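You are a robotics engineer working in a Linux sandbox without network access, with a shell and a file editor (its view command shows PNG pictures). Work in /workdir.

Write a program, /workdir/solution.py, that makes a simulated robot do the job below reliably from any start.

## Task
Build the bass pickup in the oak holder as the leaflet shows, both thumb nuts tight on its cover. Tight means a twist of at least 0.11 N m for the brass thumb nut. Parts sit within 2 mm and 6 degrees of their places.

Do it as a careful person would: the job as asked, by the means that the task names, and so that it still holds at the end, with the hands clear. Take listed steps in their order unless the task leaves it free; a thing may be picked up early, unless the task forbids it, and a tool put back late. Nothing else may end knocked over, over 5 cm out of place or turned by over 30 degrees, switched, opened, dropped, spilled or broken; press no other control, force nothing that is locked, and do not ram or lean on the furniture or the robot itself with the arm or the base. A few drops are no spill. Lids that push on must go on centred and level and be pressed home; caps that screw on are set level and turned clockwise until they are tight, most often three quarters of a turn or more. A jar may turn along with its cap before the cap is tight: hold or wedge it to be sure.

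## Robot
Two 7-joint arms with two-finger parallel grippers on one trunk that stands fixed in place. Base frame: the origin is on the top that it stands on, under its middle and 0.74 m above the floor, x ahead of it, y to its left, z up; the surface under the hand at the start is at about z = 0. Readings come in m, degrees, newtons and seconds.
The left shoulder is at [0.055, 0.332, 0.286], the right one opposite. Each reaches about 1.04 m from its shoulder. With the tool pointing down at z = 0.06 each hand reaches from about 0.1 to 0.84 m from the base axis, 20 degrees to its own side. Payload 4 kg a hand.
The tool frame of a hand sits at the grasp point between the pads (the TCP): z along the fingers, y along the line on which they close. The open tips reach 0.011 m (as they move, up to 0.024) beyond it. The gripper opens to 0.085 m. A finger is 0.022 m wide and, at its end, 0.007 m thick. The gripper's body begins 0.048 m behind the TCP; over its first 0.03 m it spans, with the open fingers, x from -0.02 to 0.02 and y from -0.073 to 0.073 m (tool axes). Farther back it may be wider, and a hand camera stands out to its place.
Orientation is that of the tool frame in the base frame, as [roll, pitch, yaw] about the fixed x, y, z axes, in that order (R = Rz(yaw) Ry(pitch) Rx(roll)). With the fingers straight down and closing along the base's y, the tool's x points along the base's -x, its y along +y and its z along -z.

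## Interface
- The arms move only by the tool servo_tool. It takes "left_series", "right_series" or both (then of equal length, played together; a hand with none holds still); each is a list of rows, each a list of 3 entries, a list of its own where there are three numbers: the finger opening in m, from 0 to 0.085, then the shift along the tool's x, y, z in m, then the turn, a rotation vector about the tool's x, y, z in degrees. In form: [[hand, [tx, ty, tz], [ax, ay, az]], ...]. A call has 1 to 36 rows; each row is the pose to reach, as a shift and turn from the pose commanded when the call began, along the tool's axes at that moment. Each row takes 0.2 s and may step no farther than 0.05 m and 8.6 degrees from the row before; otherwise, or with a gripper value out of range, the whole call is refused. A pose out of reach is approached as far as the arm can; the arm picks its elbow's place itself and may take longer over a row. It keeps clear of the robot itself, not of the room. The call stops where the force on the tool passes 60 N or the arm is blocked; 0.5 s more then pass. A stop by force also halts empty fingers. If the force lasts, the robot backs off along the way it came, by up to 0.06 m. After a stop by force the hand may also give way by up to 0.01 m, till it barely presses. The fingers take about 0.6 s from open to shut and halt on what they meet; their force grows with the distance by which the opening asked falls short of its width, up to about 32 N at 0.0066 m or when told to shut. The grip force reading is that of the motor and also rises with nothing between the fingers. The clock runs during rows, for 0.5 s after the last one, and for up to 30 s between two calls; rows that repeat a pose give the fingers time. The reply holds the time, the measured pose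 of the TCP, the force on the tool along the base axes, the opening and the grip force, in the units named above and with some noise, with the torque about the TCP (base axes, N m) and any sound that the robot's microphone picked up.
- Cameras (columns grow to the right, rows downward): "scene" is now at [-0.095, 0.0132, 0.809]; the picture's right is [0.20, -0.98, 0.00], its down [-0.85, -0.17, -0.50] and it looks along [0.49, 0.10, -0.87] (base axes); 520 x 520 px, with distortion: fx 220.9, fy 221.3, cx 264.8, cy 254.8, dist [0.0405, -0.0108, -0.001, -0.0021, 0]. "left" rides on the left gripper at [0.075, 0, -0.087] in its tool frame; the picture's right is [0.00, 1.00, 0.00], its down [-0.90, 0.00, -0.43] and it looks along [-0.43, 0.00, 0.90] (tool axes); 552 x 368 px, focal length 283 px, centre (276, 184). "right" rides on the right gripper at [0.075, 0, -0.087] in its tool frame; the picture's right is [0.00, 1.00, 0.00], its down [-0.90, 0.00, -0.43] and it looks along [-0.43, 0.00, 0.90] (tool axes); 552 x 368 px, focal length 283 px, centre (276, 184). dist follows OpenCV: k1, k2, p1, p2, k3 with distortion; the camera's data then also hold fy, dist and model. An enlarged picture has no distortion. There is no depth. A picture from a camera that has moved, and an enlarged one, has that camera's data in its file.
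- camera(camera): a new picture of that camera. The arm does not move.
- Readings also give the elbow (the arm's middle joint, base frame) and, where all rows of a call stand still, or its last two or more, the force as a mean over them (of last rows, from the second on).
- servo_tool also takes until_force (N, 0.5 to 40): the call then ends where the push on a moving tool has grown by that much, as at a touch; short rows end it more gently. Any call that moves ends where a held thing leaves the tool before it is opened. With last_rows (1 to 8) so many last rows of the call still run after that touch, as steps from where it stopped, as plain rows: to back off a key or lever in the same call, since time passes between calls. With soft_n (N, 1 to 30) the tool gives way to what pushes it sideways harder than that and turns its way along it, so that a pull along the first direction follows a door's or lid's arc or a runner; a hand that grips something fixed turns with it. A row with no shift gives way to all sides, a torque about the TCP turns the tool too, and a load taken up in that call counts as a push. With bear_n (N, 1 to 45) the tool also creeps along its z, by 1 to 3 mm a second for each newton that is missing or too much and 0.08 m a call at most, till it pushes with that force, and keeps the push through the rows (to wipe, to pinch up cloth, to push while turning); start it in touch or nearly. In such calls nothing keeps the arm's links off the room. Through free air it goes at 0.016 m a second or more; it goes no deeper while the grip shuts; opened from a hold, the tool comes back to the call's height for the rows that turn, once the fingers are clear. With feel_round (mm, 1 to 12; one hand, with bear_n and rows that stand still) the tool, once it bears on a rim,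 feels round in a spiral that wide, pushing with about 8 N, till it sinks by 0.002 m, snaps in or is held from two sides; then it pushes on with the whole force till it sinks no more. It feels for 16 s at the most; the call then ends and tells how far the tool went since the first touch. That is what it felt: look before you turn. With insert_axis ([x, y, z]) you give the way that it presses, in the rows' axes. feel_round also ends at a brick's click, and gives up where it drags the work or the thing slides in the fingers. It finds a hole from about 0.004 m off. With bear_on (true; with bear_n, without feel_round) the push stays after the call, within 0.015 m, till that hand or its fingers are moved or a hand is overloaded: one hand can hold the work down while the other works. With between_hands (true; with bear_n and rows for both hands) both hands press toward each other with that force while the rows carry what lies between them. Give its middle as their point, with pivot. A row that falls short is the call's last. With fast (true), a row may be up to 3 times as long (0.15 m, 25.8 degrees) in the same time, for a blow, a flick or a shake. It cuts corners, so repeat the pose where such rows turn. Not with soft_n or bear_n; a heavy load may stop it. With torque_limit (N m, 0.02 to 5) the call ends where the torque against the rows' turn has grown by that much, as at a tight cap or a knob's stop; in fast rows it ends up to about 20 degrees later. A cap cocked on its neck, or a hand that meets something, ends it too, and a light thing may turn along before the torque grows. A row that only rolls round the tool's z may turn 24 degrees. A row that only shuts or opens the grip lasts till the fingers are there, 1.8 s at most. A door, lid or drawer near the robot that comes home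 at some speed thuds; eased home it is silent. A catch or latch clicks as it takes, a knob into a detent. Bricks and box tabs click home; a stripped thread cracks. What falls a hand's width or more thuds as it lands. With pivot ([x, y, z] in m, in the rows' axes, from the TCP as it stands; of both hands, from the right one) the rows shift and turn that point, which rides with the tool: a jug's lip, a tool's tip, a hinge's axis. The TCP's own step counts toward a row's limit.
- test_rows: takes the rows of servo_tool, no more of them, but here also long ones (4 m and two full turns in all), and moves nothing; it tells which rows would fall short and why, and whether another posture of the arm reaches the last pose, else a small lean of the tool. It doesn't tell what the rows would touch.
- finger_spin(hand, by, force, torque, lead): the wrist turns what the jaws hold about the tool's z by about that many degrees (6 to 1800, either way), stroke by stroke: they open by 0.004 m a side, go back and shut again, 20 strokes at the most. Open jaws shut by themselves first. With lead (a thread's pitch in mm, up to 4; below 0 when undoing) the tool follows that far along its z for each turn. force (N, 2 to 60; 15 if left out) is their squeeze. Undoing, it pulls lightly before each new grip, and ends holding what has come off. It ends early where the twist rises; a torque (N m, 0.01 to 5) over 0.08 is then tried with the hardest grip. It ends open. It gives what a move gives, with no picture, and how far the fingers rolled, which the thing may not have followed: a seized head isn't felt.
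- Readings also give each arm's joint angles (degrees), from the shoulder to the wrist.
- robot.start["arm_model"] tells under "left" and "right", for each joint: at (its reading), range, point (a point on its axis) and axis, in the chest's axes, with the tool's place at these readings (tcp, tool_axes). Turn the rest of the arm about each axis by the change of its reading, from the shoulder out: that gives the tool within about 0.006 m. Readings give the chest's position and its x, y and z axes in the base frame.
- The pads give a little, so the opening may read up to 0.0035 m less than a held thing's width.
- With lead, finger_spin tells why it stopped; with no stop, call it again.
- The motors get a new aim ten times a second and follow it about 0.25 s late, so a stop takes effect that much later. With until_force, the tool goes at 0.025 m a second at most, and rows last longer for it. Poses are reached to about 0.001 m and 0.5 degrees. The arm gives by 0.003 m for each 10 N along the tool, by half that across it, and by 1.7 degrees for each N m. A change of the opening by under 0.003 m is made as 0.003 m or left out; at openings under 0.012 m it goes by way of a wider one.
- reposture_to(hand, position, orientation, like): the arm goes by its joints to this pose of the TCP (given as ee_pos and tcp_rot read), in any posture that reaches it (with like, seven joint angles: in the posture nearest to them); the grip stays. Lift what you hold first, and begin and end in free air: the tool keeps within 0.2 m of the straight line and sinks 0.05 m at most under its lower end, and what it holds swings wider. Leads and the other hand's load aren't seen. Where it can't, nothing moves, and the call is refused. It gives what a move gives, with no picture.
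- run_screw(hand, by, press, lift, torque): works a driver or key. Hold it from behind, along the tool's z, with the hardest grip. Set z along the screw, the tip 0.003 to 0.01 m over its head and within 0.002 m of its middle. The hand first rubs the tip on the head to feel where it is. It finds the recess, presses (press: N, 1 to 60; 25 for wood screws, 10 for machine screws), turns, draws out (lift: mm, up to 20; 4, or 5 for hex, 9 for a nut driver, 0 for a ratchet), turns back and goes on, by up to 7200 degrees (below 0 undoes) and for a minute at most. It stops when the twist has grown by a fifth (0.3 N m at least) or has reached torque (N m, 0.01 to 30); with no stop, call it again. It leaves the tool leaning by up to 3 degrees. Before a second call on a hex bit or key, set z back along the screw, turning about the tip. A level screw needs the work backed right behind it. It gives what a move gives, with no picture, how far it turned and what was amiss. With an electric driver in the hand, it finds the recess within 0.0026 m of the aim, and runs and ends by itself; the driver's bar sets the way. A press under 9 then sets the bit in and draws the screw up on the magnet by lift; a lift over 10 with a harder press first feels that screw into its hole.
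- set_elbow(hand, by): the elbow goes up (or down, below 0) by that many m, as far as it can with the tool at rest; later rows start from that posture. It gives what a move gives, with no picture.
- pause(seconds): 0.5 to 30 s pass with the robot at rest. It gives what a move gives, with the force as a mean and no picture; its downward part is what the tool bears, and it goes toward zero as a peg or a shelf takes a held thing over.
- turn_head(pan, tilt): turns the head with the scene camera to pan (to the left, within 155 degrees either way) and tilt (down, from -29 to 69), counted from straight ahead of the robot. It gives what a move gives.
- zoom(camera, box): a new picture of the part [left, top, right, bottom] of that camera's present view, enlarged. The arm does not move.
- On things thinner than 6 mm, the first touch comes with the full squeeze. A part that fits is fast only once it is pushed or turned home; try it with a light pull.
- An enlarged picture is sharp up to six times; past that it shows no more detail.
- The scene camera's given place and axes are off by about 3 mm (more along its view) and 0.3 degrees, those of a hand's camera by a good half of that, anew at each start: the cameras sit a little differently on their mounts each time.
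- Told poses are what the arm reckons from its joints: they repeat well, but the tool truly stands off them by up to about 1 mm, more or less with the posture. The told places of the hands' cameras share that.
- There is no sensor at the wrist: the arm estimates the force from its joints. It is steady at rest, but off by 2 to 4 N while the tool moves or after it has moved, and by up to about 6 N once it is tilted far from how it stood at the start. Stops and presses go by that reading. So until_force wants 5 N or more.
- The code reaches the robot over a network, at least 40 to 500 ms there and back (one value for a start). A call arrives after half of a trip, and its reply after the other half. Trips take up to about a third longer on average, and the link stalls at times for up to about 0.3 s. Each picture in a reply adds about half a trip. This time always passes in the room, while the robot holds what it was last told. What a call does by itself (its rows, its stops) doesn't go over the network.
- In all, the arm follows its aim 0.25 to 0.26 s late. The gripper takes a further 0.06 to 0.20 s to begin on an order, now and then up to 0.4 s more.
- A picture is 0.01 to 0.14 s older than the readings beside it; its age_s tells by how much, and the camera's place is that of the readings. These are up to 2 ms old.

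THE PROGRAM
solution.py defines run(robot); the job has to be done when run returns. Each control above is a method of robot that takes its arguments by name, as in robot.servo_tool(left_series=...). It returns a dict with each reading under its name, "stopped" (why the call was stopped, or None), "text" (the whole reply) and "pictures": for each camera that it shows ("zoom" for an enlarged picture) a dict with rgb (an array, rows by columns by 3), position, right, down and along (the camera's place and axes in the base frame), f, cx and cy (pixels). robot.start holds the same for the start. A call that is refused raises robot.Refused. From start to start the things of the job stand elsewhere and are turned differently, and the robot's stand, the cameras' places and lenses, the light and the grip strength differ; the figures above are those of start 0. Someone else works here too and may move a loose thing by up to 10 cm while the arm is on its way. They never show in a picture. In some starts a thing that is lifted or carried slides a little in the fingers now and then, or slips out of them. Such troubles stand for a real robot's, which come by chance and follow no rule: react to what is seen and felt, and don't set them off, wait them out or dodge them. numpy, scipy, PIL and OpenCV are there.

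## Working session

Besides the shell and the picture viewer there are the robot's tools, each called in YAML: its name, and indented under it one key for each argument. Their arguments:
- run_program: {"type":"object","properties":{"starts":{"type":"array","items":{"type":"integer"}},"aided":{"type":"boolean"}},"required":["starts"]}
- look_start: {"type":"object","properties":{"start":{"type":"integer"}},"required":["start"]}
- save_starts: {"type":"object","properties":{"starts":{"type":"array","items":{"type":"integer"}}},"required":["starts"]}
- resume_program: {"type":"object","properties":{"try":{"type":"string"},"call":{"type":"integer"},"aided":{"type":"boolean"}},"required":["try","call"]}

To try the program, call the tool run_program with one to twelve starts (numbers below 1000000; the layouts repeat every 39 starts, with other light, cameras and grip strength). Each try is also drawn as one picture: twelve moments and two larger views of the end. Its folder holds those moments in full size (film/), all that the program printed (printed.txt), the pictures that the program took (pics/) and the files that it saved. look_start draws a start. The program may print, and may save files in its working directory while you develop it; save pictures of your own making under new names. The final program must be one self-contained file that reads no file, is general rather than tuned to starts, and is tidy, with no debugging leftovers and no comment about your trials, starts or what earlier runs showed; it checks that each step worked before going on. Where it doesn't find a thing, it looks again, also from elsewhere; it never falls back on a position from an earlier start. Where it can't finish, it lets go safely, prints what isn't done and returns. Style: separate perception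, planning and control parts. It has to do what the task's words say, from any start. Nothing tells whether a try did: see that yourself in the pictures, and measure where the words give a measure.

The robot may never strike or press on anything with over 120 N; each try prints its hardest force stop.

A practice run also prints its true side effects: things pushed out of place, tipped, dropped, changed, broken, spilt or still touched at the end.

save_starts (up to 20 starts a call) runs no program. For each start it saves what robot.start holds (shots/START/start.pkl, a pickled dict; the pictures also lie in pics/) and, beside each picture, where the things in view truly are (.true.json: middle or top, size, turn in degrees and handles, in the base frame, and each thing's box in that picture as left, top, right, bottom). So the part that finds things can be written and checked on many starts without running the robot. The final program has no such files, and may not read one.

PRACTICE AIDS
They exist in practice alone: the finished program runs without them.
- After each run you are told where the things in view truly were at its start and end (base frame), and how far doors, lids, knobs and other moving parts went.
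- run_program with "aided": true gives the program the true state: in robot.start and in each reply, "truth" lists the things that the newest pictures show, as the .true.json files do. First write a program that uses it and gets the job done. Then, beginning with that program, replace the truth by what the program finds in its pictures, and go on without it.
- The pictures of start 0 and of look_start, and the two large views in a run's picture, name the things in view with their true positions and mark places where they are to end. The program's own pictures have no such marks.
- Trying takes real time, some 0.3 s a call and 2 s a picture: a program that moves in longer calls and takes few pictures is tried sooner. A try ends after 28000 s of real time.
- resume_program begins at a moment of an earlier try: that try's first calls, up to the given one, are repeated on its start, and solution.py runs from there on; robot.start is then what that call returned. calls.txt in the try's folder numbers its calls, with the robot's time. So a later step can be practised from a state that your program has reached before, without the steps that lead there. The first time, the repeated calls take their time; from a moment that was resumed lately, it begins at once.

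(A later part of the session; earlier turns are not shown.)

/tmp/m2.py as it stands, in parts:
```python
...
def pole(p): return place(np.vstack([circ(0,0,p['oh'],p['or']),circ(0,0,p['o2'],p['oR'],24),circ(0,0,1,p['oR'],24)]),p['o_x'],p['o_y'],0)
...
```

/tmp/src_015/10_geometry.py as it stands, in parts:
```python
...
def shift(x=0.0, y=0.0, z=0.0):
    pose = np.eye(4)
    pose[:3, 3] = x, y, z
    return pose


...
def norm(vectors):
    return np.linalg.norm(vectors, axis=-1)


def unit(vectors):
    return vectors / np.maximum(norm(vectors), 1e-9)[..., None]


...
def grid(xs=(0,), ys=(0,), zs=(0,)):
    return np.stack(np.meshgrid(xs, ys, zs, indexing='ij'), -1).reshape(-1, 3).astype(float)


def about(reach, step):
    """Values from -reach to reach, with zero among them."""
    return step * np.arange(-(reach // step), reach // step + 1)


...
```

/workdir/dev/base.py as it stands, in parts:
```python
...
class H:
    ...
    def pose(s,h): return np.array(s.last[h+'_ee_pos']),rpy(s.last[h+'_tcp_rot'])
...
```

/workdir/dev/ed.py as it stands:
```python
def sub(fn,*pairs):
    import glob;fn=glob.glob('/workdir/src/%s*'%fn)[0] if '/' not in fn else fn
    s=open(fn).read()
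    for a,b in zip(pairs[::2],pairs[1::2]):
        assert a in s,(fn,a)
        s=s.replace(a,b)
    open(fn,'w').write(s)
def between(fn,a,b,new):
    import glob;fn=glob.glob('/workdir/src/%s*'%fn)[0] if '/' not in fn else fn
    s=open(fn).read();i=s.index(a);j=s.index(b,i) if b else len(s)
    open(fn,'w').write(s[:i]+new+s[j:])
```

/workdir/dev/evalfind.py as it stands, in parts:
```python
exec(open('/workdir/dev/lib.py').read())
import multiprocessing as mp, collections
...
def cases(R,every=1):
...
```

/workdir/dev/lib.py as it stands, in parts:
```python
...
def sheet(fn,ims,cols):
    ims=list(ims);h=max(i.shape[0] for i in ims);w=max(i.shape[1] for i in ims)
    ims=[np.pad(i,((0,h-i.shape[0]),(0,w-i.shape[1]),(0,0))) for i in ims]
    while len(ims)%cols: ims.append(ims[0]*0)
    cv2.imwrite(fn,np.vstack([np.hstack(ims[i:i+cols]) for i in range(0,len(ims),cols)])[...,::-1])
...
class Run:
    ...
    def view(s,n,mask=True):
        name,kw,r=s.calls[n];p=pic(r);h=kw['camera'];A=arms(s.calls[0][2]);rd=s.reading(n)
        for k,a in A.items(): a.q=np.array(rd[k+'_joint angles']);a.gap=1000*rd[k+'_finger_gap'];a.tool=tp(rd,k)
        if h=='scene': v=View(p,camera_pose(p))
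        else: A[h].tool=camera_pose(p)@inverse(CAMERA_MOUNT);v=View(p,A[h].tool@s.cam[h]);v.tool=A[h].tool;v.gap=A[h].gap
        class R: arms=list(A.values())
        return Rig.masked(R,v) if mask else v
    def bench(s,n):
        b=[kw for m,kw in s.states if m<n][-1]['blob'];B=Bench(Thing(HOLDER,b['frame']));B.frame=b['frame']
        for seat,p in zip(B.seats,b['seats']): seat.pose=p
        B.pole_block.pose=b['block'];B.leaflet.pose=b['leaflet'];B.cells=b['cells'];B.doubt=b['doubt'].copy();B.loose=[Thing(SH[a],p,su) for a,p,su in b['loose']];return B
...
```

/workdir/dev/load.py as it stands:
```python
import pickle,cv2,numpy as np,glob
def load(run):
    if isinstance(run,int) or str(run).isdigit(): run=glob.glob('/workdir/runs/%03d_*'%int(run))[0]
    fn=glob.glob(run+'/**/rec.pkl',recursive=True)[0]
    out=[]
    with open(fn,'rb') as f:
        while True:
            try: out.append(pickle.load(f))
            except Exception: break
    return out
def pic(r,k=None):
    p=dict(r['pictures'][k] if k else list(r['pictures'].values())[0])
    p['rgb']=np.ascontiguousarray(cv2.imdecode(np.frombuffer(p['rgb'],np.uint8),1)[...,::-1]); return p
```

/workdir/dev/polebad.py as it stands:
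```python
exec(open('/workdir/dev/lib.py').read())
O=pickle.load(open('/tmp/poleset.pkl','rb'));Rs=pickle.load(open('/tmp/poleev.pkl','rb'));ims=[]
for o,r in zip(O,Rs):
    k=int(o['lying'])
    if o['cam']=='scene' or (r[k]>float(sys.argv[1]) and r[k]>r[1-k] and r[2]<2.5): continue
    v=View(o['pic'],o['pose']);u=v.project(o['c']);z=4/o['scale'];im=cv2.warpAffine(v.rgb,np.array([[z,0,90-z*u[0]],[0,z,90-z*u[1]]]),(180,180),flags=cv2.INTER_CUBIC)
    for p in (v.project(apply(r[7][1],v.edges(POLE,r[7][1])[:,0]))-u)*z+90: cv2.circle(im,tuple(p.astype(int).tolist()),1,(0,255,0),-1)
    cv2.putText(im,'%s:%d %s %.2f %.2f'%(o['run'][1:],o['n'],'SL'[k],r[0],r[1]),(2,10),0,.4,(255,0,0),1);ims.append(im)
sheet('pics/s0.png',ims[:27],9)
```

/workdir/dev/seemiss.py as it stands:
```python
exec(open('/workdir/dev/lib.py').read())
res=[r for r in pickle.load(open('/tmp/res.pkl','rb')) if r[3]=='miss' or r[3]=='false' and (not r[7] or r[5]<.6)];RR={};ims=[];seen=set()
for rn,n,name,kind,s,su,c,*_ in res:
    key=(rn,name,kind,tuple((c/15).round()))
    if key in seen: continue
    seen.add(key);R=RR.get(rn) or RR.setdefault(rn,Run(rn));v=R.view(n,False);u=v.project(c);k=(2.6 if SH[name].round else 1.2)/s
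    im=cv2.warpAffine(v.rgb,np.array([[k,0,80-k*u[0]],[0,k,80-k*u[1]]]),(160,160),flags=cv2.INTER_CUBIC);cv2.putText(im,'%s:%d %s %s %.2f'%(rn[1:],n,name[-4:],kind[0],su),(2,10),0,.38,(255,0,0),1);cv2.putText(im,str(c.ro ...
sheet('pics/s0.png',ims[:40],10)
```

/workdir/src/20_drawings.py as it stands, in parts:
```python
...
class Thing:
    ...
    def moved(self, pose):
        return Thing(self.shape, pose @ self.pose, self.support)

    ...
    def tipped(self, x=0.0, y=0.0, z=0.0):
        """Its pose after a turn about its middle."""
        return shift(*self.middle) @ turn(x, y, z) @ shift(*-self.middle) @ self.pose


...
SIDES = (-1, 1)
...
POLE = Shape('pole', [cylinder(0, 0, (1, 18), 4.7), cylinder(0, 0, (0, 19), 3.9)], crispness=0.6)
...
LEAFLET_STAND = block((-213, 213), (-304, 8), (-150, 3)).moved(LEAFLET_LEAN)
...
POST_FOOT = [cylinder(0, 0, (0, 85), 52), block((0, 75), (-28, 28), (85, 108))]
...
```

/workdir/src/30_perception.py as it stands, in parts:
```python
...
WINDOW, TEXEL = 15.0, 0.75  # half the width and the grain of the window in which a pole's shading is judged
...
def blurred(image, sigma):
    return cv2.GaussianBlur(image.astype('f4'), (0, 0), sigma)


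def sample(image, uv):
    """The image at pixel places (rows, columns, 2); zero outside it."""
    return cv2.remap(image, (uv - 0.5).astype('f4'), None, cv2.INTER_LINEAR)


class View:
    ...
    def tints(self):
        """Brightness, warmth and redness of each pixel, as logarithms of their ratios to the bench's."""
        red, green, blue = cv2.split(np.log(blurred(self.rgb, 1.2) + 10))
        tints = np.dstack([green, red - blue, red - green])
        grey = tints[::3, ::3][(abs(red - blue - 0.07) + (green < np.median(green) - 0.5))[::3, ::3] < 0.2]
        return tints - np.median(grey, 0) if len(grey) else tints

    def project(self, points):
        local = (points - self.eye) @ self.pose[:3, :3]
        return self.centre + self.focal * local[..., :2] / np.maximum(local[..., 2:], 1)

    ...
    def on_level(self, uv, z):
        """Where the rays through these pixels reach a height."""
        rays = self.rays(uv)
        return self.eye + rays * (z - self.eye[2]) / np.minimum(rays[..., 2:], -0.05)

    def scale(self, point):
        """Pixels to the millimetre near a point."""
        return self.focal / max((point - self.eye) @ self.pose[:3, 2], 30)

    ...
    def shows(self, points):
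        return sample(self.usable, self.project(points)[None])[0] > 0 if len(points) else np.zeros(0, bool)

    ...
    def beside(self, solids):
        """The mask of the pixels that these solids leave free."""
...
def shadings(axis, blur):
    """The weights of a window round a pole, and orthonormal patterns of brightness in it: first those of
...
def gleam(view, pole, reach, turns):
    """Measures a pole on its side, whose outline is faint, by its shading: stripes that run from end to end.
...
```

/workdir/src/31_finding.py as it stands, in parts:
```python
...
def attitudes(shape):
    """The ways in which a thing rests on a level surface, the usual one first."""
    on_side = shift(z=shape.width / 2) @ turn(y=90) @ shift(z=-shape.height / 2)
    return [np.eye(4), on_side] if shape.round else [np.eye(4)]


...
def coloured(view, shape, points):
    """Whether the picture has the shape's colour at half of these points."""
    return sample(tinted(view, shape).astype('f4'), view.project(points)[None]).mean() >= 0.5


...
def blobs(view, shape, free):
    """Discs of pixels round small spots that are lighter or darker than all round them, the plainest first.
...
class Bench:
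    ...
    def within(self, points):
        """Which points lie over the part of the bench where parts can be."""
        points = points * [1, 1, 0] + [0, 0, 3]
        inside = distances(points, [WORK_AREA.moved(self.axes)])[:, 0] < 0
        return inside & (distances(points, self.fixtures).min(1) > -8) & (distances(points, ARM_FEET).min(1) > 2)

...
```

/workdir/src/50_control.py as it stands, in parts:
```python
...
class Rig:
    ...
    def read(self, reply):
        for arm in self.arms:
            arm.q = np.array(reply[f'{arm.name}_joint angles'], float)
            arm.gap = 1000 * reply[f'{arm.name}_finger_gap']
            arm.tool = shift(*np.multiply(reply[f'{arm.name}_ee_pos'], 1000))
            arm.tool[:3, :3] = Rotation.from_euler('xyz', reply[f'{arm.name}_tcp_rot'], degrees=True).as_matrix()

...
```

View /workdir/pics/s0.png

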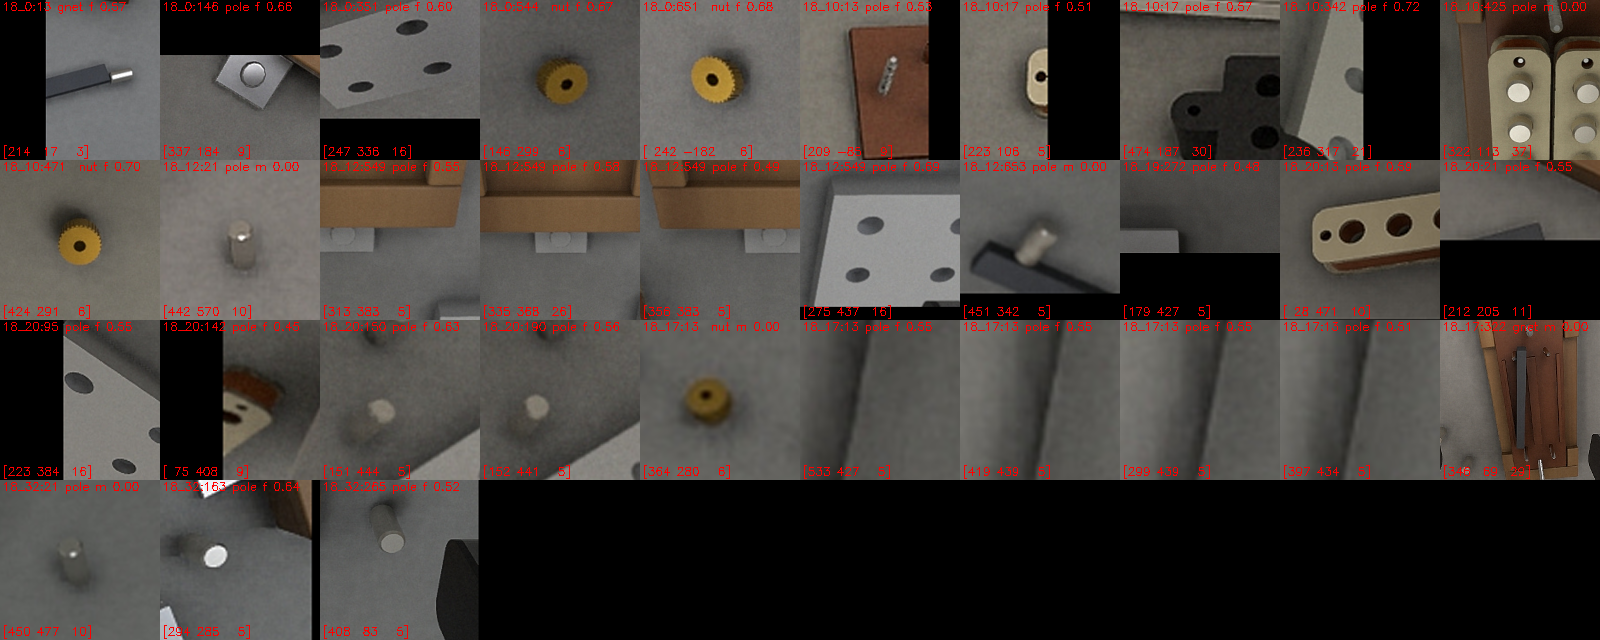

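```bash
cd /workdir; export OMP_NUM_THREADS=1 OPENBLAS_NUM_THREADS=1; cat > dev/gleamset.py <<'E'
# all gleam candidates of whole views, with their patches
exec(open('/workdir/dev/evalfind.py').read().split("def one(")[0])
def one(rn):
    R=Run(rn);out=[]
    ly={o['n'] for o in pickle.load(open('/tmp/poleset.pkl','rb')) if o['run']==rn and o['lying']}
    for n in sorted(set(cases(R,5))|ly):
        v=R.view(n);B=R.bench(max(n,R.states[0][0]+1));v.usable&=v.beside([LEAFLET_STAND.moved(B.leaflet.pose)]+POST_FOOT);head=R.calls[n][1]['camera']=='scene'
        T=[t for t in R.calls[n][2]['truth'] if t['name']=='steel pole']
        for px in blobs(v,POLE,np.ones_like(v.usable)):
            c=v.on_level(px.mean(0),4.7)
            if not B.within(c[None])[0]: continue
            g=gleam(v,Thing(POLE,shift(*c[:2])@attitudes(POLE)[1]),9,range(0,180,12));g=gleam(v,g,1.5,about(6,3))
            if g.support<.3: continue
            d=[(norm(np.array(t['centre'])*1000-g.middle),30<t['tilt']<150) for t in T];m=min(d,default=(99,0))
            lab='L' if m[1] and m[0]<(8 if head else 4) else '?' if m[1] and m[0]<25 else 'S' if m[0]<25 else 'N'
            if not coloured(v,POLE,g.middle+.3*9.4*grid(SIDES,SIDES,SIDES)) or any(o['n']==n and norm(o['c']-g.middle)<4 for o in out): continue
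            ray=unit(g.middle-v.eye);a=g.pose[:3,2]*(1 if g.pose[:3,2]@ray<0 else -1);e=unit(a-(a@ray)*ray);F=np.array([e,np.cross(ray,e),ray]);st=about(WINDOW,TEXEL)
            uv=v.project(g.middle+np.dstack(np.meshgrid(st,st))@F[:2])
            out.append(dict(run=rn,n=n,c=g.middle,lab=lab,s=g.support,axis=F@a,scale=v.scale(g.middle),I=sample(v.tints,uv),rgb=sample(v.rgb,uv),inside=sample(np.ones_like(v.usable),uv)))
    return out
O=sum(mp.Pool(2).map(one,['018_0','018_2','018_10','018_12','018_19','018_20','018_17','018_32','017_12','017_2','017_13','015_0'],1),[]);pickle.dump(O,open('/tmp/gleam.pkl','wb'));print(collections.Counter(o['lab'] for o in O))
E
time python3 dev/gleamset.py; cat > dev/gleamshow.py <<'E'
exec(open('/workdir/dev/lib.py').read())
O=pickle.load(open('/tmp/gleam.pkl','rb'));ims=[]
for lab,k in(('L',-1),('S',1),('N',1)):
    P=sorted([o for o in O if o['lab']==lab and (lab=='L' or o['inside'].all())],key=lambda o:-k*o['s'])[:40]
    for o in P+[None]*(40-len(P)):
        im=cv2.resize(o['rgb'],(82,82),interpolation=cv2.INTER_CUBIC) if o else np.zeros((82,82,3),'u1')
        if o: cv2.putText(im,'%s%.2f'%(lab,o['s']),(2,10),0,.38,(255,0,0),1)
        ims.append(im)
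sheet('pics/s0.png',ims,20)
E
python3 dev/gleamshow.py
```

```text
Counter({'N': 2161, 'S': 658, 'L': 128, '?': 111})
real	3m52.869s
user	7m19.720s
sys	0m1.932s
```

View /workdir/pics/s0.png

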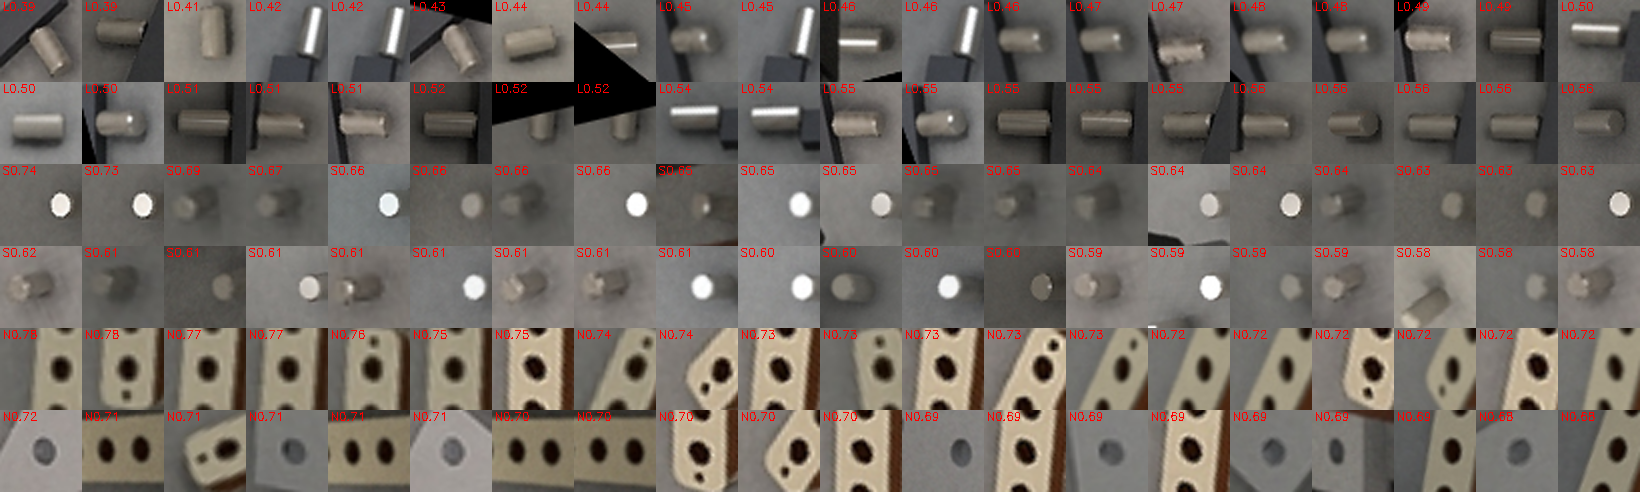

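```bash
cd /workdir; export OMP_NUM_THREADS=1 OPENBLAS_NUM_THREADS=1; cat > dev/gleamfeat.py <<'E'
exec(open('/workdir/dev/lib.py').read())
O=[o for o in pickle.load(open('/tmp/gleam.pkl','rb')) if o['lab']!='?' and o['inside'][8:-8,4:-4].all()]
st=about(WINDOW,TEXEL);p,w=np.meshgrid(st,st)
def feat(o):
    I=o['I'][...,0];I=(I-np.median(I)).clip(-.45,.8);a=o['axis'];W,G,Q=shadings(a,max(.65,1.4/o['scale']));x=I.ravel()
    res=(x*x+.025**2)@W[:,0]-norm(x@G)**2
    half=9.2*np.hypot(*a[:2]);b=-a[2]*4.7;lo,hi=-half-b*.6,half-b
    r=[]
    for u,v in zip(np.linspace(lo+1,hi-1,4),np.linspace(lo+1,hi-1,4)[1:]):
        prof=I[:,(st>=u-.4)&(st<=v+.4)].mean(1);k=np.where(abs(st)<3.2,prof,-9).argmax()
        r.append(prof[k]-max(prof[:k][st[:k]>-7].min(),prof[k:][st[k:]<7].min()))
    own=norm(x@Q)**2
    return o['s'],min(r),min(r)/(np.sqrt(own/W.sum())+1e-3),np.mean(r),o['I'][18:23,14:24,1].mean()
F=np.array([feat(o) for o in O]);lab=np.array([o['lab'] for o in O]);np.set_printoptions(precision=2)
for l in 'LSN': print(l,(lab==l).sum());print(np.percentile(F[lab==l],[2,10,50,90,98],axis=0).T)
for t in (0,.5,1,1.5):
    m=(F[:,2]>t)&(F[:,1]>.03)&(F[:,0]>.42);print(t,[(l,int((m&(lab==l)).sum())) for l in 'LSN'])
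m=(F[:,2]>1)&(F[:,1]>.03)&(F[:,0]>.42);ims=[]
for i in list(np.flatnonzero(~m&(lab=='L')))[:20]+list(np.flatnonzero(m&(lab!='L')))[:60]:
    im=cv2.resize(O[i]['rgb'],(82,82),interpolation=cv2.INTER_CUBIC);cv2.putText(im,'%s%.2f %.1f'%(lab[i],F[i,0],F[i,2]),(2,10),0,.38,(255,0,0),1);ims.append(im)
sheet('pics/s0.png',ims,20)
E
python3 dev/gleamfeat.py
```

```text
L 120
[[ 0.41  0.47  0.71  0.79  0.82]
 [-0.01  0.16  0.57  0.87  0.92]
 [-0.05  1.92  4.98  6.34  6.58]
 [ 0.02  0.22  0.63  0.89  0.97]
 [-0.02 -0.01  0.04  0.09  0.1 ]]
S 558
[[ 0.31  0.34  0.42  0.56  0.65]
 [-0.04 -0.02  0.    0.03  0.06]
 [-0.69 -0.28  0.    0.46  1.06]
 [-0.02  0.    0.08  0.23  0.35]
 [-0.02 -0.01  0.04  0.07  0.08]]
N 1786
[[ 0.3   0.32  0.42  0.58  0.69]
 [-0.2  -0.07 -0.    0.01  0.14]
 [-1.61 -0.75 -0.01  0.16  1.67]
 [-0.09 -0.03  0.    0.1   0.47]
 [-0.09 -0.06  0.    0.26  0.48]]
0 [('L', 112), ('S', 18), ('N', 58)]
0.5 [('L', 111), ('S', 18), ('N', 38)]
1 [('L', 109), ('S', 6), ('N', 20)]
1.5 [('L', 108), ('S', 2), ('N', 17)]
```

View /workdir/pics/s0.png

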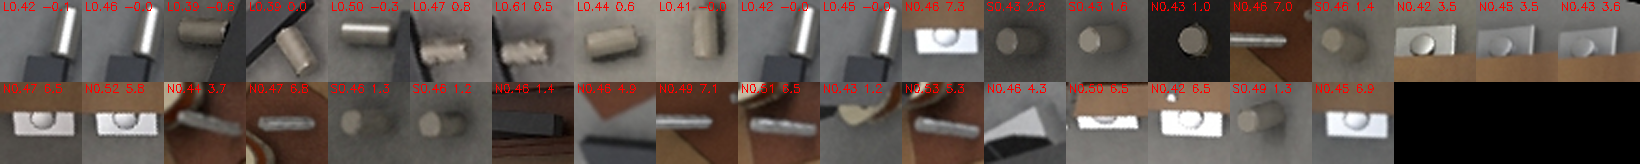

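```bash
cd /workdir; export OMP_NUM_THREADS=1 OPENBLAS_NUM_THREADS=1; python3 - <<'E'
exec(open('/workdir/dev/ed.py').read())
between('30',"def shadings(","",'''def shadings(axis, blur):
    """Patterns of brightness in a window round a pole, whose axis has its z along the line of sight: the window's
    weights, orthonormal patterns of the surroundings and of the pole, and bands along the thirds of its side."""
    axis = axis * (1 if axis[2] < 0 else -1)
    spots = (about(WINDOW, TEXEL) + 1j * about(WINDOW, TEXEL)[:, None]) * np.exp(-1j * np.arctan2(axis[1], axis[0]))
    along, across = spots.real, spots.imag
    radius, half = POLE.width / 2, (POLE.height / 2 - 0.3) * np.hypot(*axis[:2])
    bulge = -axis[2] * np.sqrt(np.maximum(radius ** 2 - across ** 2, 0))
    body = np.clip(0.5 + np.array([radius - abs(across), half + bulge - abs(along)]) / TEXEL, 0, 1).prod(0)
    end = body * np.clip(0.5 + (along - half + bulge) / TEXEL, 0, 1)
    stripes = [np.maximum(0, 1 - abs(across - middle) / 1.2) for middle in np.linspace(-6.6, 6.6, 12)]
    ground = [shade * slope for shade in (1, blurred(body, 3.5 / TEXEL)) for slope in (1 + 0 * along, along, across)]
    own = [(body - end) * pattern for pattern in stripes[2:-2] + [along]] + [end, end * along]
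    patterns = np.dstack(ground + [blurred(np.dstack(stripes[2:-2] + own), blur / TEXEL)])
    roots = np.sqrt(np.clip(3 - ndimage.distance_transform_edt(body < 0.5) * TEXEL / 2, 0, 1)).reshape(-1, 1)
    basis = roots * np.linalg.qr(roots * patterns.reshape(len(roots), -1))[0]
    thirds = [abs(along - axis[2] * 0.8 * radius - k * 0.55 * half) < 0.2 * half + 0.8 for k in (-1, 0, 1)]
    bands = np.transpose([(third * stripe).ravel() for third in thirds for stripe in stripes])
    return [part.astype('f4') for part in (roots[:, 0] ** 2, *np.hsplit(basis, [-len(own)]), bands / bands.sum(0))]


def gleam(view, pole, reach, turns):
    """Measures a pole on its side, whose outline is faint, by its shading: a light ridge from end to end.
    Its support is the share of the contrast round it that this explains."""
    ray = unit(pole.middle - view.eye)
    right = unit(np.cross(view.pose[:3, 1], ray))
    frame = np.array([right, np.cross(ray, right), ray])
    steps, size = about(WINDOW + reach, TEXEL), len(about(WINDOW, TEXEL))
    patch = sample(view.tints[..., 0], view.project(pole.middle + np.dstack(np.meshgrid(steps, steps)) @ frame[:2]))
    windows = np.lib.stride_tricks.sliding_window_view((patch - np.median(patch)).clip(-0.45, 0.8), (size, size))
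    count, windows = len(windows), windows.reshape(-1, size * size)
    squares, supports = windows ** 2 + 0.025 ** 2, []
    for angle in turns:
        weights, ground, own, bands = shadings(frame @ pole.tipped(z=angle)[:3, 2], max(0.65, 1.4 / view.scale(pole.middle)))
        left, middle, right = np.split((windows @ bands).reshape(-1, 3, 12), [3, 9], 2)
        ridge = (middle.max(2) - np.maximum(left.min(2), right.min(2))).min(1)
        contrast = norm(windows @ own) + 1e-6
        share = contrast ** 2 / (squares @ weights - norm(windows @ ground) ** 2)
        supports.append(share * np.clip(0.4 * ridge * np.sqrt(weights.sum()) / contrast, 0, 1))
    which, row, column = np.unravel_index(np.argmax(supports), (len(turns), count, count))
    middle = pole.middle + TEXEL * (np.array([column, row]) - count // 2) @ frame[:2]
    pose = shift(*view.on_level(view.project(middle), pole.middle[2]) - pole.middle) @ pole.tipped(z=turns[which])
    return Thing(POLE, pose, np.max(supports) * view.shows(middle[None])[0])


''')
E
python3 dev/poleev.py; python3 dev/polebad.py .45; cp pics/s0.png pics/s1.png; python3 dev/evalfind.py 4 018_0 018_2 018_10 018_12 018_19 018_20 018_17 018_32 | grep "views\|pole"; python3 dev/seemiss.py; python3 -c "
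import cv2,numpy as np
a=cv2.imread('pics/s1.png');b=cv2.imread('pics/s0.png');cv2.imwrite('pics/s0.png',np.vstack([a[:,:1600],b]))"
```

```text
lying hand 96 good 82 wrong class 1 off 11 own [0.51 0.63 0.77] other [0.27 0.47] err [1.21 2.58] yaw [0. 3.]
lying head 11 good 11 wrong class 0 off 0 own [0.52 0.59 0.63] other [0.26 0.43] err [4.48 5.03] yaw [ 2. 12.]
stand hand 98 good 97 wrong class 0 off 1 own [0.57 0.65 0.72] other [0.15 0.26] err [0.99 1.92] yaw 
stand head 39 good 27 wrong class 0 off 10 own [0.49 0.72 0.77] other [0.17 0.32] err [ 4.38 10.31] yaw 
neg  [0.1  0.13 0.18] [-0.02  0.    0.03] time 0.09
views 143 cpu 2.33 max 8.79
pole       | scene 59/60 s0.68/0.78 fp26(1.17) | far 36/36 s0.59/0.76 fp5(0.72) | near 15/16 s0.67/0.72 fp2(0.66)
```

View /workdir/pics/s0.png

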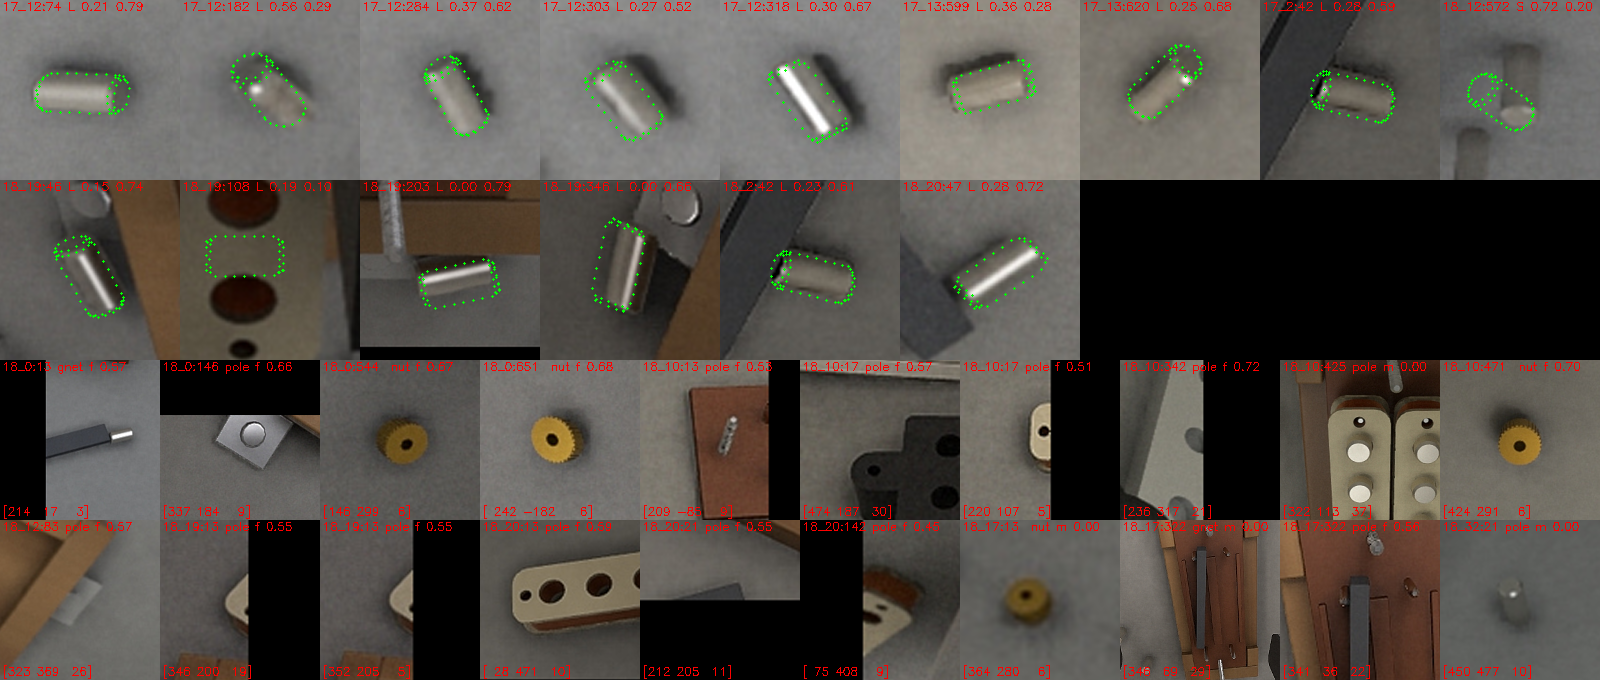

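```bash
cd /workdir; wc src/*.py; cat src/10_geometry.py src/20_drawings.py
```

```text
   181    818   6186 src/10_geometry.py
   189   1355   9356 src/20_drawings.py
   228   1718  13481 src/30_perception.py
   335   2298  17996 src/31_finding.py
   271   1807  14051 src/40_kinematics.py
   355   2756  21447 src/41_planner.py
   127    663   6175 src/50_control.py
   366   1672  16203 src/60_job.py
  2052  13087 104895 total
"""Builds the bass pickup in its oak holder, in the order of the leaflet.

Lengths are millimetres and angles degrees; metres appear only where the robot is spoken to.
Poses are 4 x 4 matrices. The file has these parts:

    geometry and drawings   shapes of the parts, the hand and the bench
    perception              finding things in pictures and measuring their poses
    planning                kinematics, clearance, routes and grasps
    control                 calls to the robot
    the job                 the steps of the leaflet, each with its checks
"""
import contextlib
import itertools
import random
from dataclasses import dataclass, replace
from functools import cached_property

import cv2
import numpy as np
from scipy import ndimage
from scipy.spatial.transform import Rotation

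# ======================================================================================
# Geometry
# ======================================================================================


def shift(x=0.0, y=0.0, z=0.0):
    pose = np.eye(4)
    pose[:3, 3] = x, y, z
    return pose


def turn(x=0.0, y=0.0, z=0.0):
    """The pose that is turned by a rotation vector."""
    pose = np.eye(4)
    pose[:3, :3] = cv2.Rodrigues(np.radians([x, y, z]))[0]
    return pose


def twisted(twist):
    """The pose for three shifts and three turns."""
    return shift(*twist[:3]) @ turn(*twist[3:])


def inverse(pose):
    return np.linalg.inv(pose)


def apply(pose, points):
    return np.asarray(points, float) @ pose[:3, :3].T + pose[:3, 3]


def rotation_vector(pose):
    return Rotation.from_matrix(pose[..., :3, :3]).as_rotvec(degrees=True)


def heading(pose):
    """The direction of the pose's x axis, seen from above."""
    return np.degrees(np.arctan2(pose[1, 0], pose[0, 0]))


def apart(a, b):
    """The level distance between two poses."""
    return np.hypot(*(a[:2, 3] - b[:2, 3]))


def raised(pose, height):
    return shift(z=height) @ pose


def angle_between(a, b):
    return norm(rotation_vector(inverse(a) @ b))


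def norm(vectors):
    return np.linalg.norm(vectors, axis=-1)


def unit(vectors):
    return vectors / np.maximum(norm(vectors), 1e-9)[..., None]


def wrap(angle, period=360.0):
    return (angle + period / 2) % period - period / 2


def middles(count):
    """The middles of so many equal parts of the span from 0 to 1."""
    return (np.arange(count) + 0.5) / max(count, 1)


def grid(xs=(0,), ys=(0,), zs=(0,)):
    return np.stack(np.meshgrid(xs, ys, zs, indexing='ij'), -1).reshape(-1, 3).astype(float)


def about(reach, step):
    """Values from -reach to reach, with zero among them."""
    return step * np.arange(-(reach // step), reach // step + 1)


@dataclass
class Solid:
    """A block whose upright edges are rounded; rounded all the way it is a cylinder."""
    pose: np.ndarray
    half: np.ndarray
    radius: float = 0.0

    def moved(self, pose):
        return Solid(pose @ self.pose, self.half, self.radius)

    def corners(self):
        return apply(self.pose, self.half * list(itertools.product((-1, 1), repeat=3)))

    def bends(self):
        """The centres of the four rounded corners, as complex numbers."""
        x, y = self.half[:2] - self.radius
        return np.array([x + 1j * y, -x + 1j * y, -x - 1j * y, x - 1j * y])

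    def placed(self, spots, heights, ways):
        """Edge samples (n, 2, 3), each a point and a direction, for every spot at every height."""
        edges = np.zeros((len(heights), len(spots), 2, 3))
        edges[:, :, 0, 0], edges[:, :, 0, 1], edges[:, :, 0, 2] = spots.real, spots.imag, np.c_[heights]
        edges[:, :, 1] = ways
        edges = edges.reshape(-1, 2, 3) @ self.pose[:3, :3].T
        edges[:, 0] += self.pose[:3, 3]
        return edges

    def rims(self):
        """Samples of the outlines of the top and of the underside."""
        spots, ways, bends = [], [], self.bends()
        for k, (a, b) in enumerate(zip(bends, np.roll(bends, -1))):
            arc = 1j ** (k + middles(round(np.sqrt(3 * self.radius))))
            side = middles(round(abs(b - a) / 3))
            spots += [a + self.radius * arc, a + (b - a) * side + self.radius * 1j ** (k + 1)]
            ways += [1j * arc, np.full(len(side), 1j ** (k + 2))]
        ways = np.concatenate(ways)
        return self.placed(np.concatenate(spots), self.half[2] * np.array([-1, 1]), np.c_[ways.real, ways.imag, 0 * ways.real])

    def uprights(self, eye):
        """Samples of the upright edges, or of the outlines of the rounded corners as seen from the eye."""
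        spots = self.bends()
        if self.radius:
            toward = complex(*((eye - self.pose[:3, 3]) @ self.pose[:3, :2])) - spots
            outward = np.outer((-1j, 1j), toward / abs(toward))
            spots = (spots + self.radius * outward)[np.angle(outward) // (np.pi / 2) % 4 == np.arange(4)]
        return self.placed(spots, self.half[2] * (2 * middles(int(self.half[2] / 1.2)) - 1), (0, 0, 1))


def block(xs, ys, zs, radius=0.0):
    spans = np.array([xs, ys, zs], float)
    return Solid(shift(*spans.mean(1)), np.ptp(spans, axis=1) / 2, radius)


def slab(length, width, zs, radius=0.0):
    return block((-length / 2, length / 2), (-width / 2, width / 2), zs, radius)


def cylinder(x, y, zs, radius):
    return block((x - radius, x + radius), (y - radius, y + radius), zs, radius)


def distances(points, solids):
    """Signed distances from points (..., 3) to each of the solids, as (..., solids)."""
    poses = np.array([s.pose for s in solids], 'f4')
    radius = np.array([s.radius for s in solids], 'f4')
    half = np.array([s.half for s in solids], 'f4')
    points = np.asarray(points, 'f4')
    x, y, z = (abs(points @ poses[:, :3, i].T - (poses[:, :3, i] * poses[:, :3, 3]).sum(1)) - half[:, i]
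               for i in range(3))

    def corner(a, b):
        return np.sqrt(np.maximum(a, 0) ** 2 + np.maximum(b, 0) ** 2) + np.minimum(np.maximum(a, b), 0)

    return corner(corner(x + radius, y + radius) - radius, z)


def between_poses(a, b, share):
    pose = a @ turn(*rotation_vector(inverse(a) @ b) * share)
    pose[:3, 3] = a[:3, 3] + share * (b[:3, 3] - a[:3, 3])
    return pose
# ======================================================================================
# Drawings: the hand, the parts and the bench
# ======================================================================================

WIDE_OPEN = 85.0
CAMERA_MOUNT = shift(75, 0, -87) @ turn(y=-25.5) @ turn(z=90)


def finger_reach(gap):
    """How far the fingertips stand beyond the tool point."""
    return float(np.interp(gap, [0, 15, 25, 40, 55, 70, 85], [24.1, 24.3, 23.8, 22.6, 19.9, 16.1, 10.8]))


def finger_pads(gap, thickness=7.0):
    tip = finger_reach(gap) - 0.3
    return [block((-10.9, 10.9), (side * gap / 2, side * (gap / 2 + thickness)), (tip - 37.2, tip)) for side in (-1, 1)]


def hand_balls(gap):
    """Balls (x, y, z, radius) that wrap the hand, in the tool frame."""
    tip, pad = finger_reach(gap), gap / 2
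    finger = [(x, pad + y, tip, 0) for x in (-11, 11) for y in (0, 7)]
    finger += [(x, pad + 3.5, tip - 3.5, 3.5) for x in (-7, 0, 7)]
    finger += [(x, pad + 7, tip - back, 7) for x in (-5, 5) for back in (12, 22, 32)]
    finger += [(0, y, z, r) for y, z, r in np.linspace((pad + 14, tip - 44, 15), (max(50, pad + 14), -64, 20), 3)]
    body = [(0, y, -69, 21) for y in (-25, 0, 25)] + [(0, 0, z, 40) for z in (-105, -140, -180)]
    body += [(80, 0, -98, 27), (48, 0, -105, 20), (-35, 0, -99, 24)] + [(57, y, -151, 21) for y in (-29, 0, 29)]
    return np.vstack([finger, np.multiply(finger, [1, -1, 1, 1]), body])


class Shape:
    """A rigid body made of solids and holes; x runs along it and z up from its underside.
    Its crispness tells how well its edges stand out in a picture."""

    def __init__(self, name, solids, holes=(), crispness=1.0):
        self.name, self.solids, self.holes, self.crispness = name, list(solids), list(holes), crispness
        corners = np.vstack([solid.corners() for solid in self.solids])
        self.length, self.width, self.height = np.ptp(corners, axis=0)
        self.round = abs(self.length - self.width) < 0.1
        rims = np.vstack([solid.rims() for solid in self.solids])
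        self.rims = np.vstack([rims[self.creased(rims)]] + [hole.rims() for hole in self.holes])

    def creased(self, edges):
        """Which edges are neither buried nor flush with a face."""
        first = unit(np.cross(edges[:, 1], [0.02, 0.01, 1]))
        angles = np.radians(np.arange(22.5, 360, 45))[:, None, None]
        ring = edges[:, 0] + 0.4 * (np.cos(angles) * first + np.sin(angles) * np.cross(edges[:, 1], first))
        return (distances(ring, self.solids).min(-1) < 0).sum(0) % 4 > 0

    def edges(self, eye):
        """Points and directions (n, 2, 3) of the rims, and of the outlines as seen from the eye."""
        return np.vstack([self.rims] + [solid.uprights(eye) for solid in self.solids])


@dataclass(eq=False)
class Thing:
    shape: Shape
    pose: np.ndarray
    support: float = 1.0  # the share of its edges that was found in the picture

    @property
    def solids(self):
        return [solid.moved(self.pose) for solid in self.shape.solids]

    @property
    def middle(self):
        return apply(self.pose, [0, 0, self.shape.height / 2])

    @property
    def bottom(self):
        return self.corners()[:, 2].min()

    @property
    def lean(self):
        """The angle between its z axis and the vertical."""
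        return np.degrees(np.arccos(min(1, abs(self.pose[2, 2]))))

    @property
    def askew(self):
        """Whether it rests neither on its underside nor, if it is round, on its side."""
        return self.lean > 3 and not (self.shape.round and self.lean > 87)

    def moved(self, pose):
        return Thing(self.shape, pose @ self.pose, self.support)

    def corners(self, margin=0.0):
        """The corners of the box round it, grown by a margin."""
        half = np.array([self.shape.length, self.shape.width, self.shape.height]) / 2
        return Solid(self.pose @ shift(z=half[2]), half + margin).corners()

    def outline(self):
        """Points along its rims."""
        return apply(self.pose, self.shape.rims[:, 0])

    def tipped(self, x=0.0, y=0.0, z=0.0):
        """Its pose after a turn about its middle."""
        return shift(*self.middle) @ turn(x, y, z) @ shift(*-self.middle) @ self.pose


def solids_of(things):
    return [solid for thing in things for solid in thing.solids]


def joined(things, frame):
    """One thing, with the given frame, made of several."""
    moves = [(thing.shape, inverse(frame) @ thing.pose) for thing in things]
    solids = [solid.moved(move) for shape, move in moves for solid in shape.solids]
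    holes = [hole.moved(move) for shape, move in moves for hole in shape.holes]
    return Thing(Shape('assembly', solids, holes, 0.7), frame)


SIDES = (-1, 1)
ROW, PIN, STUD = 12.0, 46.0, 64.0  # places of the coils' rows, their pins and the studs, from the middle
POLE_PLACES = (-36.0, -18.0, 0.0, 18.0, 36.0)

SCREWS = [cylinder(end * 100.5, 0, (3, 5.5), 5) for end in SIDES]
HOLDER = Shape('holder', [slab(178.4, 75, (0, 16)), slab(221, 23, (0, 3))] + SCREWS
               + [block((end * 74.7, end * 89.2), (-37.5, 37.5), (16, 20.8)) for end in SIDES]
               + [block((end * 52.6, end * 74.7), (side * 27, side * 37.5), (16, 20.8))
                  for end in SIDES for side in SIDES], crispness=0.6)
PLATE = Shape('base plate', [slab(147.6, 52, (0, 5)), slab(81, 7, (5, 7.2))]
              + [block((-40.5, 40.5), (side * 20.6, side * 22.7), (5, 7.2)) for side in SIDES]
              + [cylinder(end * PIN, side * ROW, (5, 23.5), 1.75) for end in SIDES for side in SIDES]
              + [cylinder(end * STUD, 0, (5, 37.5), 1.9) for end in SIDES])
MAGNET = Shape('magnet', [slab(86.8, 15, (0, 6.5))], crispness=0.8)
COIL = Shape('coil', [slab(102, 23, (0, 1.5), 6.5), slab(99, 20, (1.5, 12.5), 6), slab(102, 23, (12.5, 14), 6.5)],
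             [cylinder(x, 0, (0, 14), 4.85) for x in POLE_PLACES]
             + [cylinder(end * PIN, 0, (0, 14), 2.1) for end in SIDES])
POLE = Shape('pole', [cylinder(0, 0, (1, 18), 4.7), cylinder(0, 0, (0, 19), 3.9)], crispness=0.6)
COVER = Shape('cover', [slab(107.7, 52.3, (0, 24), 3.2), slab(144.5, 17.8, (0, 24), 8.5)],
              [cylinder(x, side * ROW, (22, 24), 5.35) for x in POLE_PLACES for side in SIDES]
              + [cylinder(end * STUD, 0, (0, 24), 2.25) for end in SIDES])
NUT = Shape('thumb nut', [cylinder(0, 0, (0, 12), 7.75)], [cylinder(0, 0, (0, 12), 2.25)])
KIT = {PLATE: 1, COVER: 1, COIL: 2, MAGNET: 2, NUT: 2, POLE: 10}

POLE_BLOCK = Shape('pole block', [slab(152, 68, (0, 11))],
                   [cylinder(30 * k, side * 17, (0, 11), 5) for k in range(-2, 3) for side in SIDES])
LEAFLET_LEAN = shift(z=5.6) @ turn(x=-59)
LEAFLET = Shape('leaflet', [block((-210, 210), (-300, 0), (-1, 0)).moved(LEAFLET_LEAN)])
LEAFLET_STAND = block((-213, 213), (-304, 8), (-150, 3)).moved(LEAFLET_LEAN)

# The work place round the holder, x away from the robot and y to its left.
FAR = 3000.0
POLE_BLOCK_PLACE = shift(-75, 215) @ turn(z=90)
LEAFLET_PLACE = shift(186, 0) @ turn(z=90)
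WORK_AREA = block((-385, 350), (-385, 362), (-FAR, FAR))
WALLS = [block((-FAR, FAR), (362, FAR), (-FAR, FAR)), block((380, FAR), (-FAR, FAR), (-FAR, FAR))]
NEXT_PLACE = [block((-125, 400), (-FAR, -386), (0, 32)), block((-118, -12), (-FAR, -403), (0, 120)),
              block((-200, 400), (-FAR, -530), (0, 215)), block((160, 400), (-FAR, -420), (0, 295))]

# What stands round the robot, in its base frame.
POST_FOOT = [cylinder(0, 0, (0, 85), 52), block((0, 75), (-28, 28), (85, 108))]
HEAD_POST = POST_FOOT + [block((-220, 22), (-28, 28), (0, 700)), block((-220, 0), (-70, 70), (700, 900))]
ARM_FEET = [cylinder(55, side * 332, (0, 300), 52) for side in SIDES]
ROOM = [block((-FAR, FAR), (-FAR, FAR), (1200, FAR)), block((-FAR, -650), (-FAR, FAR), (-FAR, FAR))]


def layer(top):
    return slab(2 * FAR, 2 * FAR, (-FAR, top))


@dataclass(eq=False)
class Seat:
    """A place in the pickup, given in the frame of the part that forms it."""
    name: str
    shape: Shape
    host: 'Seat'
    place: np.ndarray
    entry: float  # the height above its place at which the part first needs to be in line
    drop: float  # the height from which it may be let go
    slack: float  # how far short of home it may seem to be when it comes to a stop
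    pose: np.ndarray = None  # where the part was seen to sit, in the holder's frame


def leaflet_steps():
    """The seats in the order of the leaflet, after the holder's own. The holder's y points to the robot."""
    holder = Seat('holder', HOLDER, None, np.eye(4), 0, 0, 0, np.eye(4))
    plate = Seat('base plate', PLATE, holder, shift(z=16), 4.8, 0.5, 2.6)
    rows = {'far': -ROW, 'near': ROW}
    magnets = [Seat(f'{row} magnet', MAGNET, plate, shift(0, y, 5), 20, 1.0, 1.8) for row, y in rows.items()]
    coils = {row: Seat(f'{row} coil', COIL, plate, shift(0, y, 11.5), 12.5, 8.0, 3.0) for row, y in rows.items()}
    poles = [Seat(f'{row} pole {k + 1}', POLE, coil, shift(x), 14, 9.0, 1.5)
             for row, coil in coils.items() for k, x in enumerate(POLE_PLACES)]
    cover = Seat('cover', COVER, plate, shift(z=5), 33, 2.0, 2.5)
    nuts = [Seat(f'{end} thumb nut', NUT, plate, shift(x, 0, 29), 9, 4.5, 6.0)
            for end, x in (('right', -STUD), ('left', STUD))]
    return [holder, plate, *magnets, *coils.values(), *poles, cover, *nuts]
```

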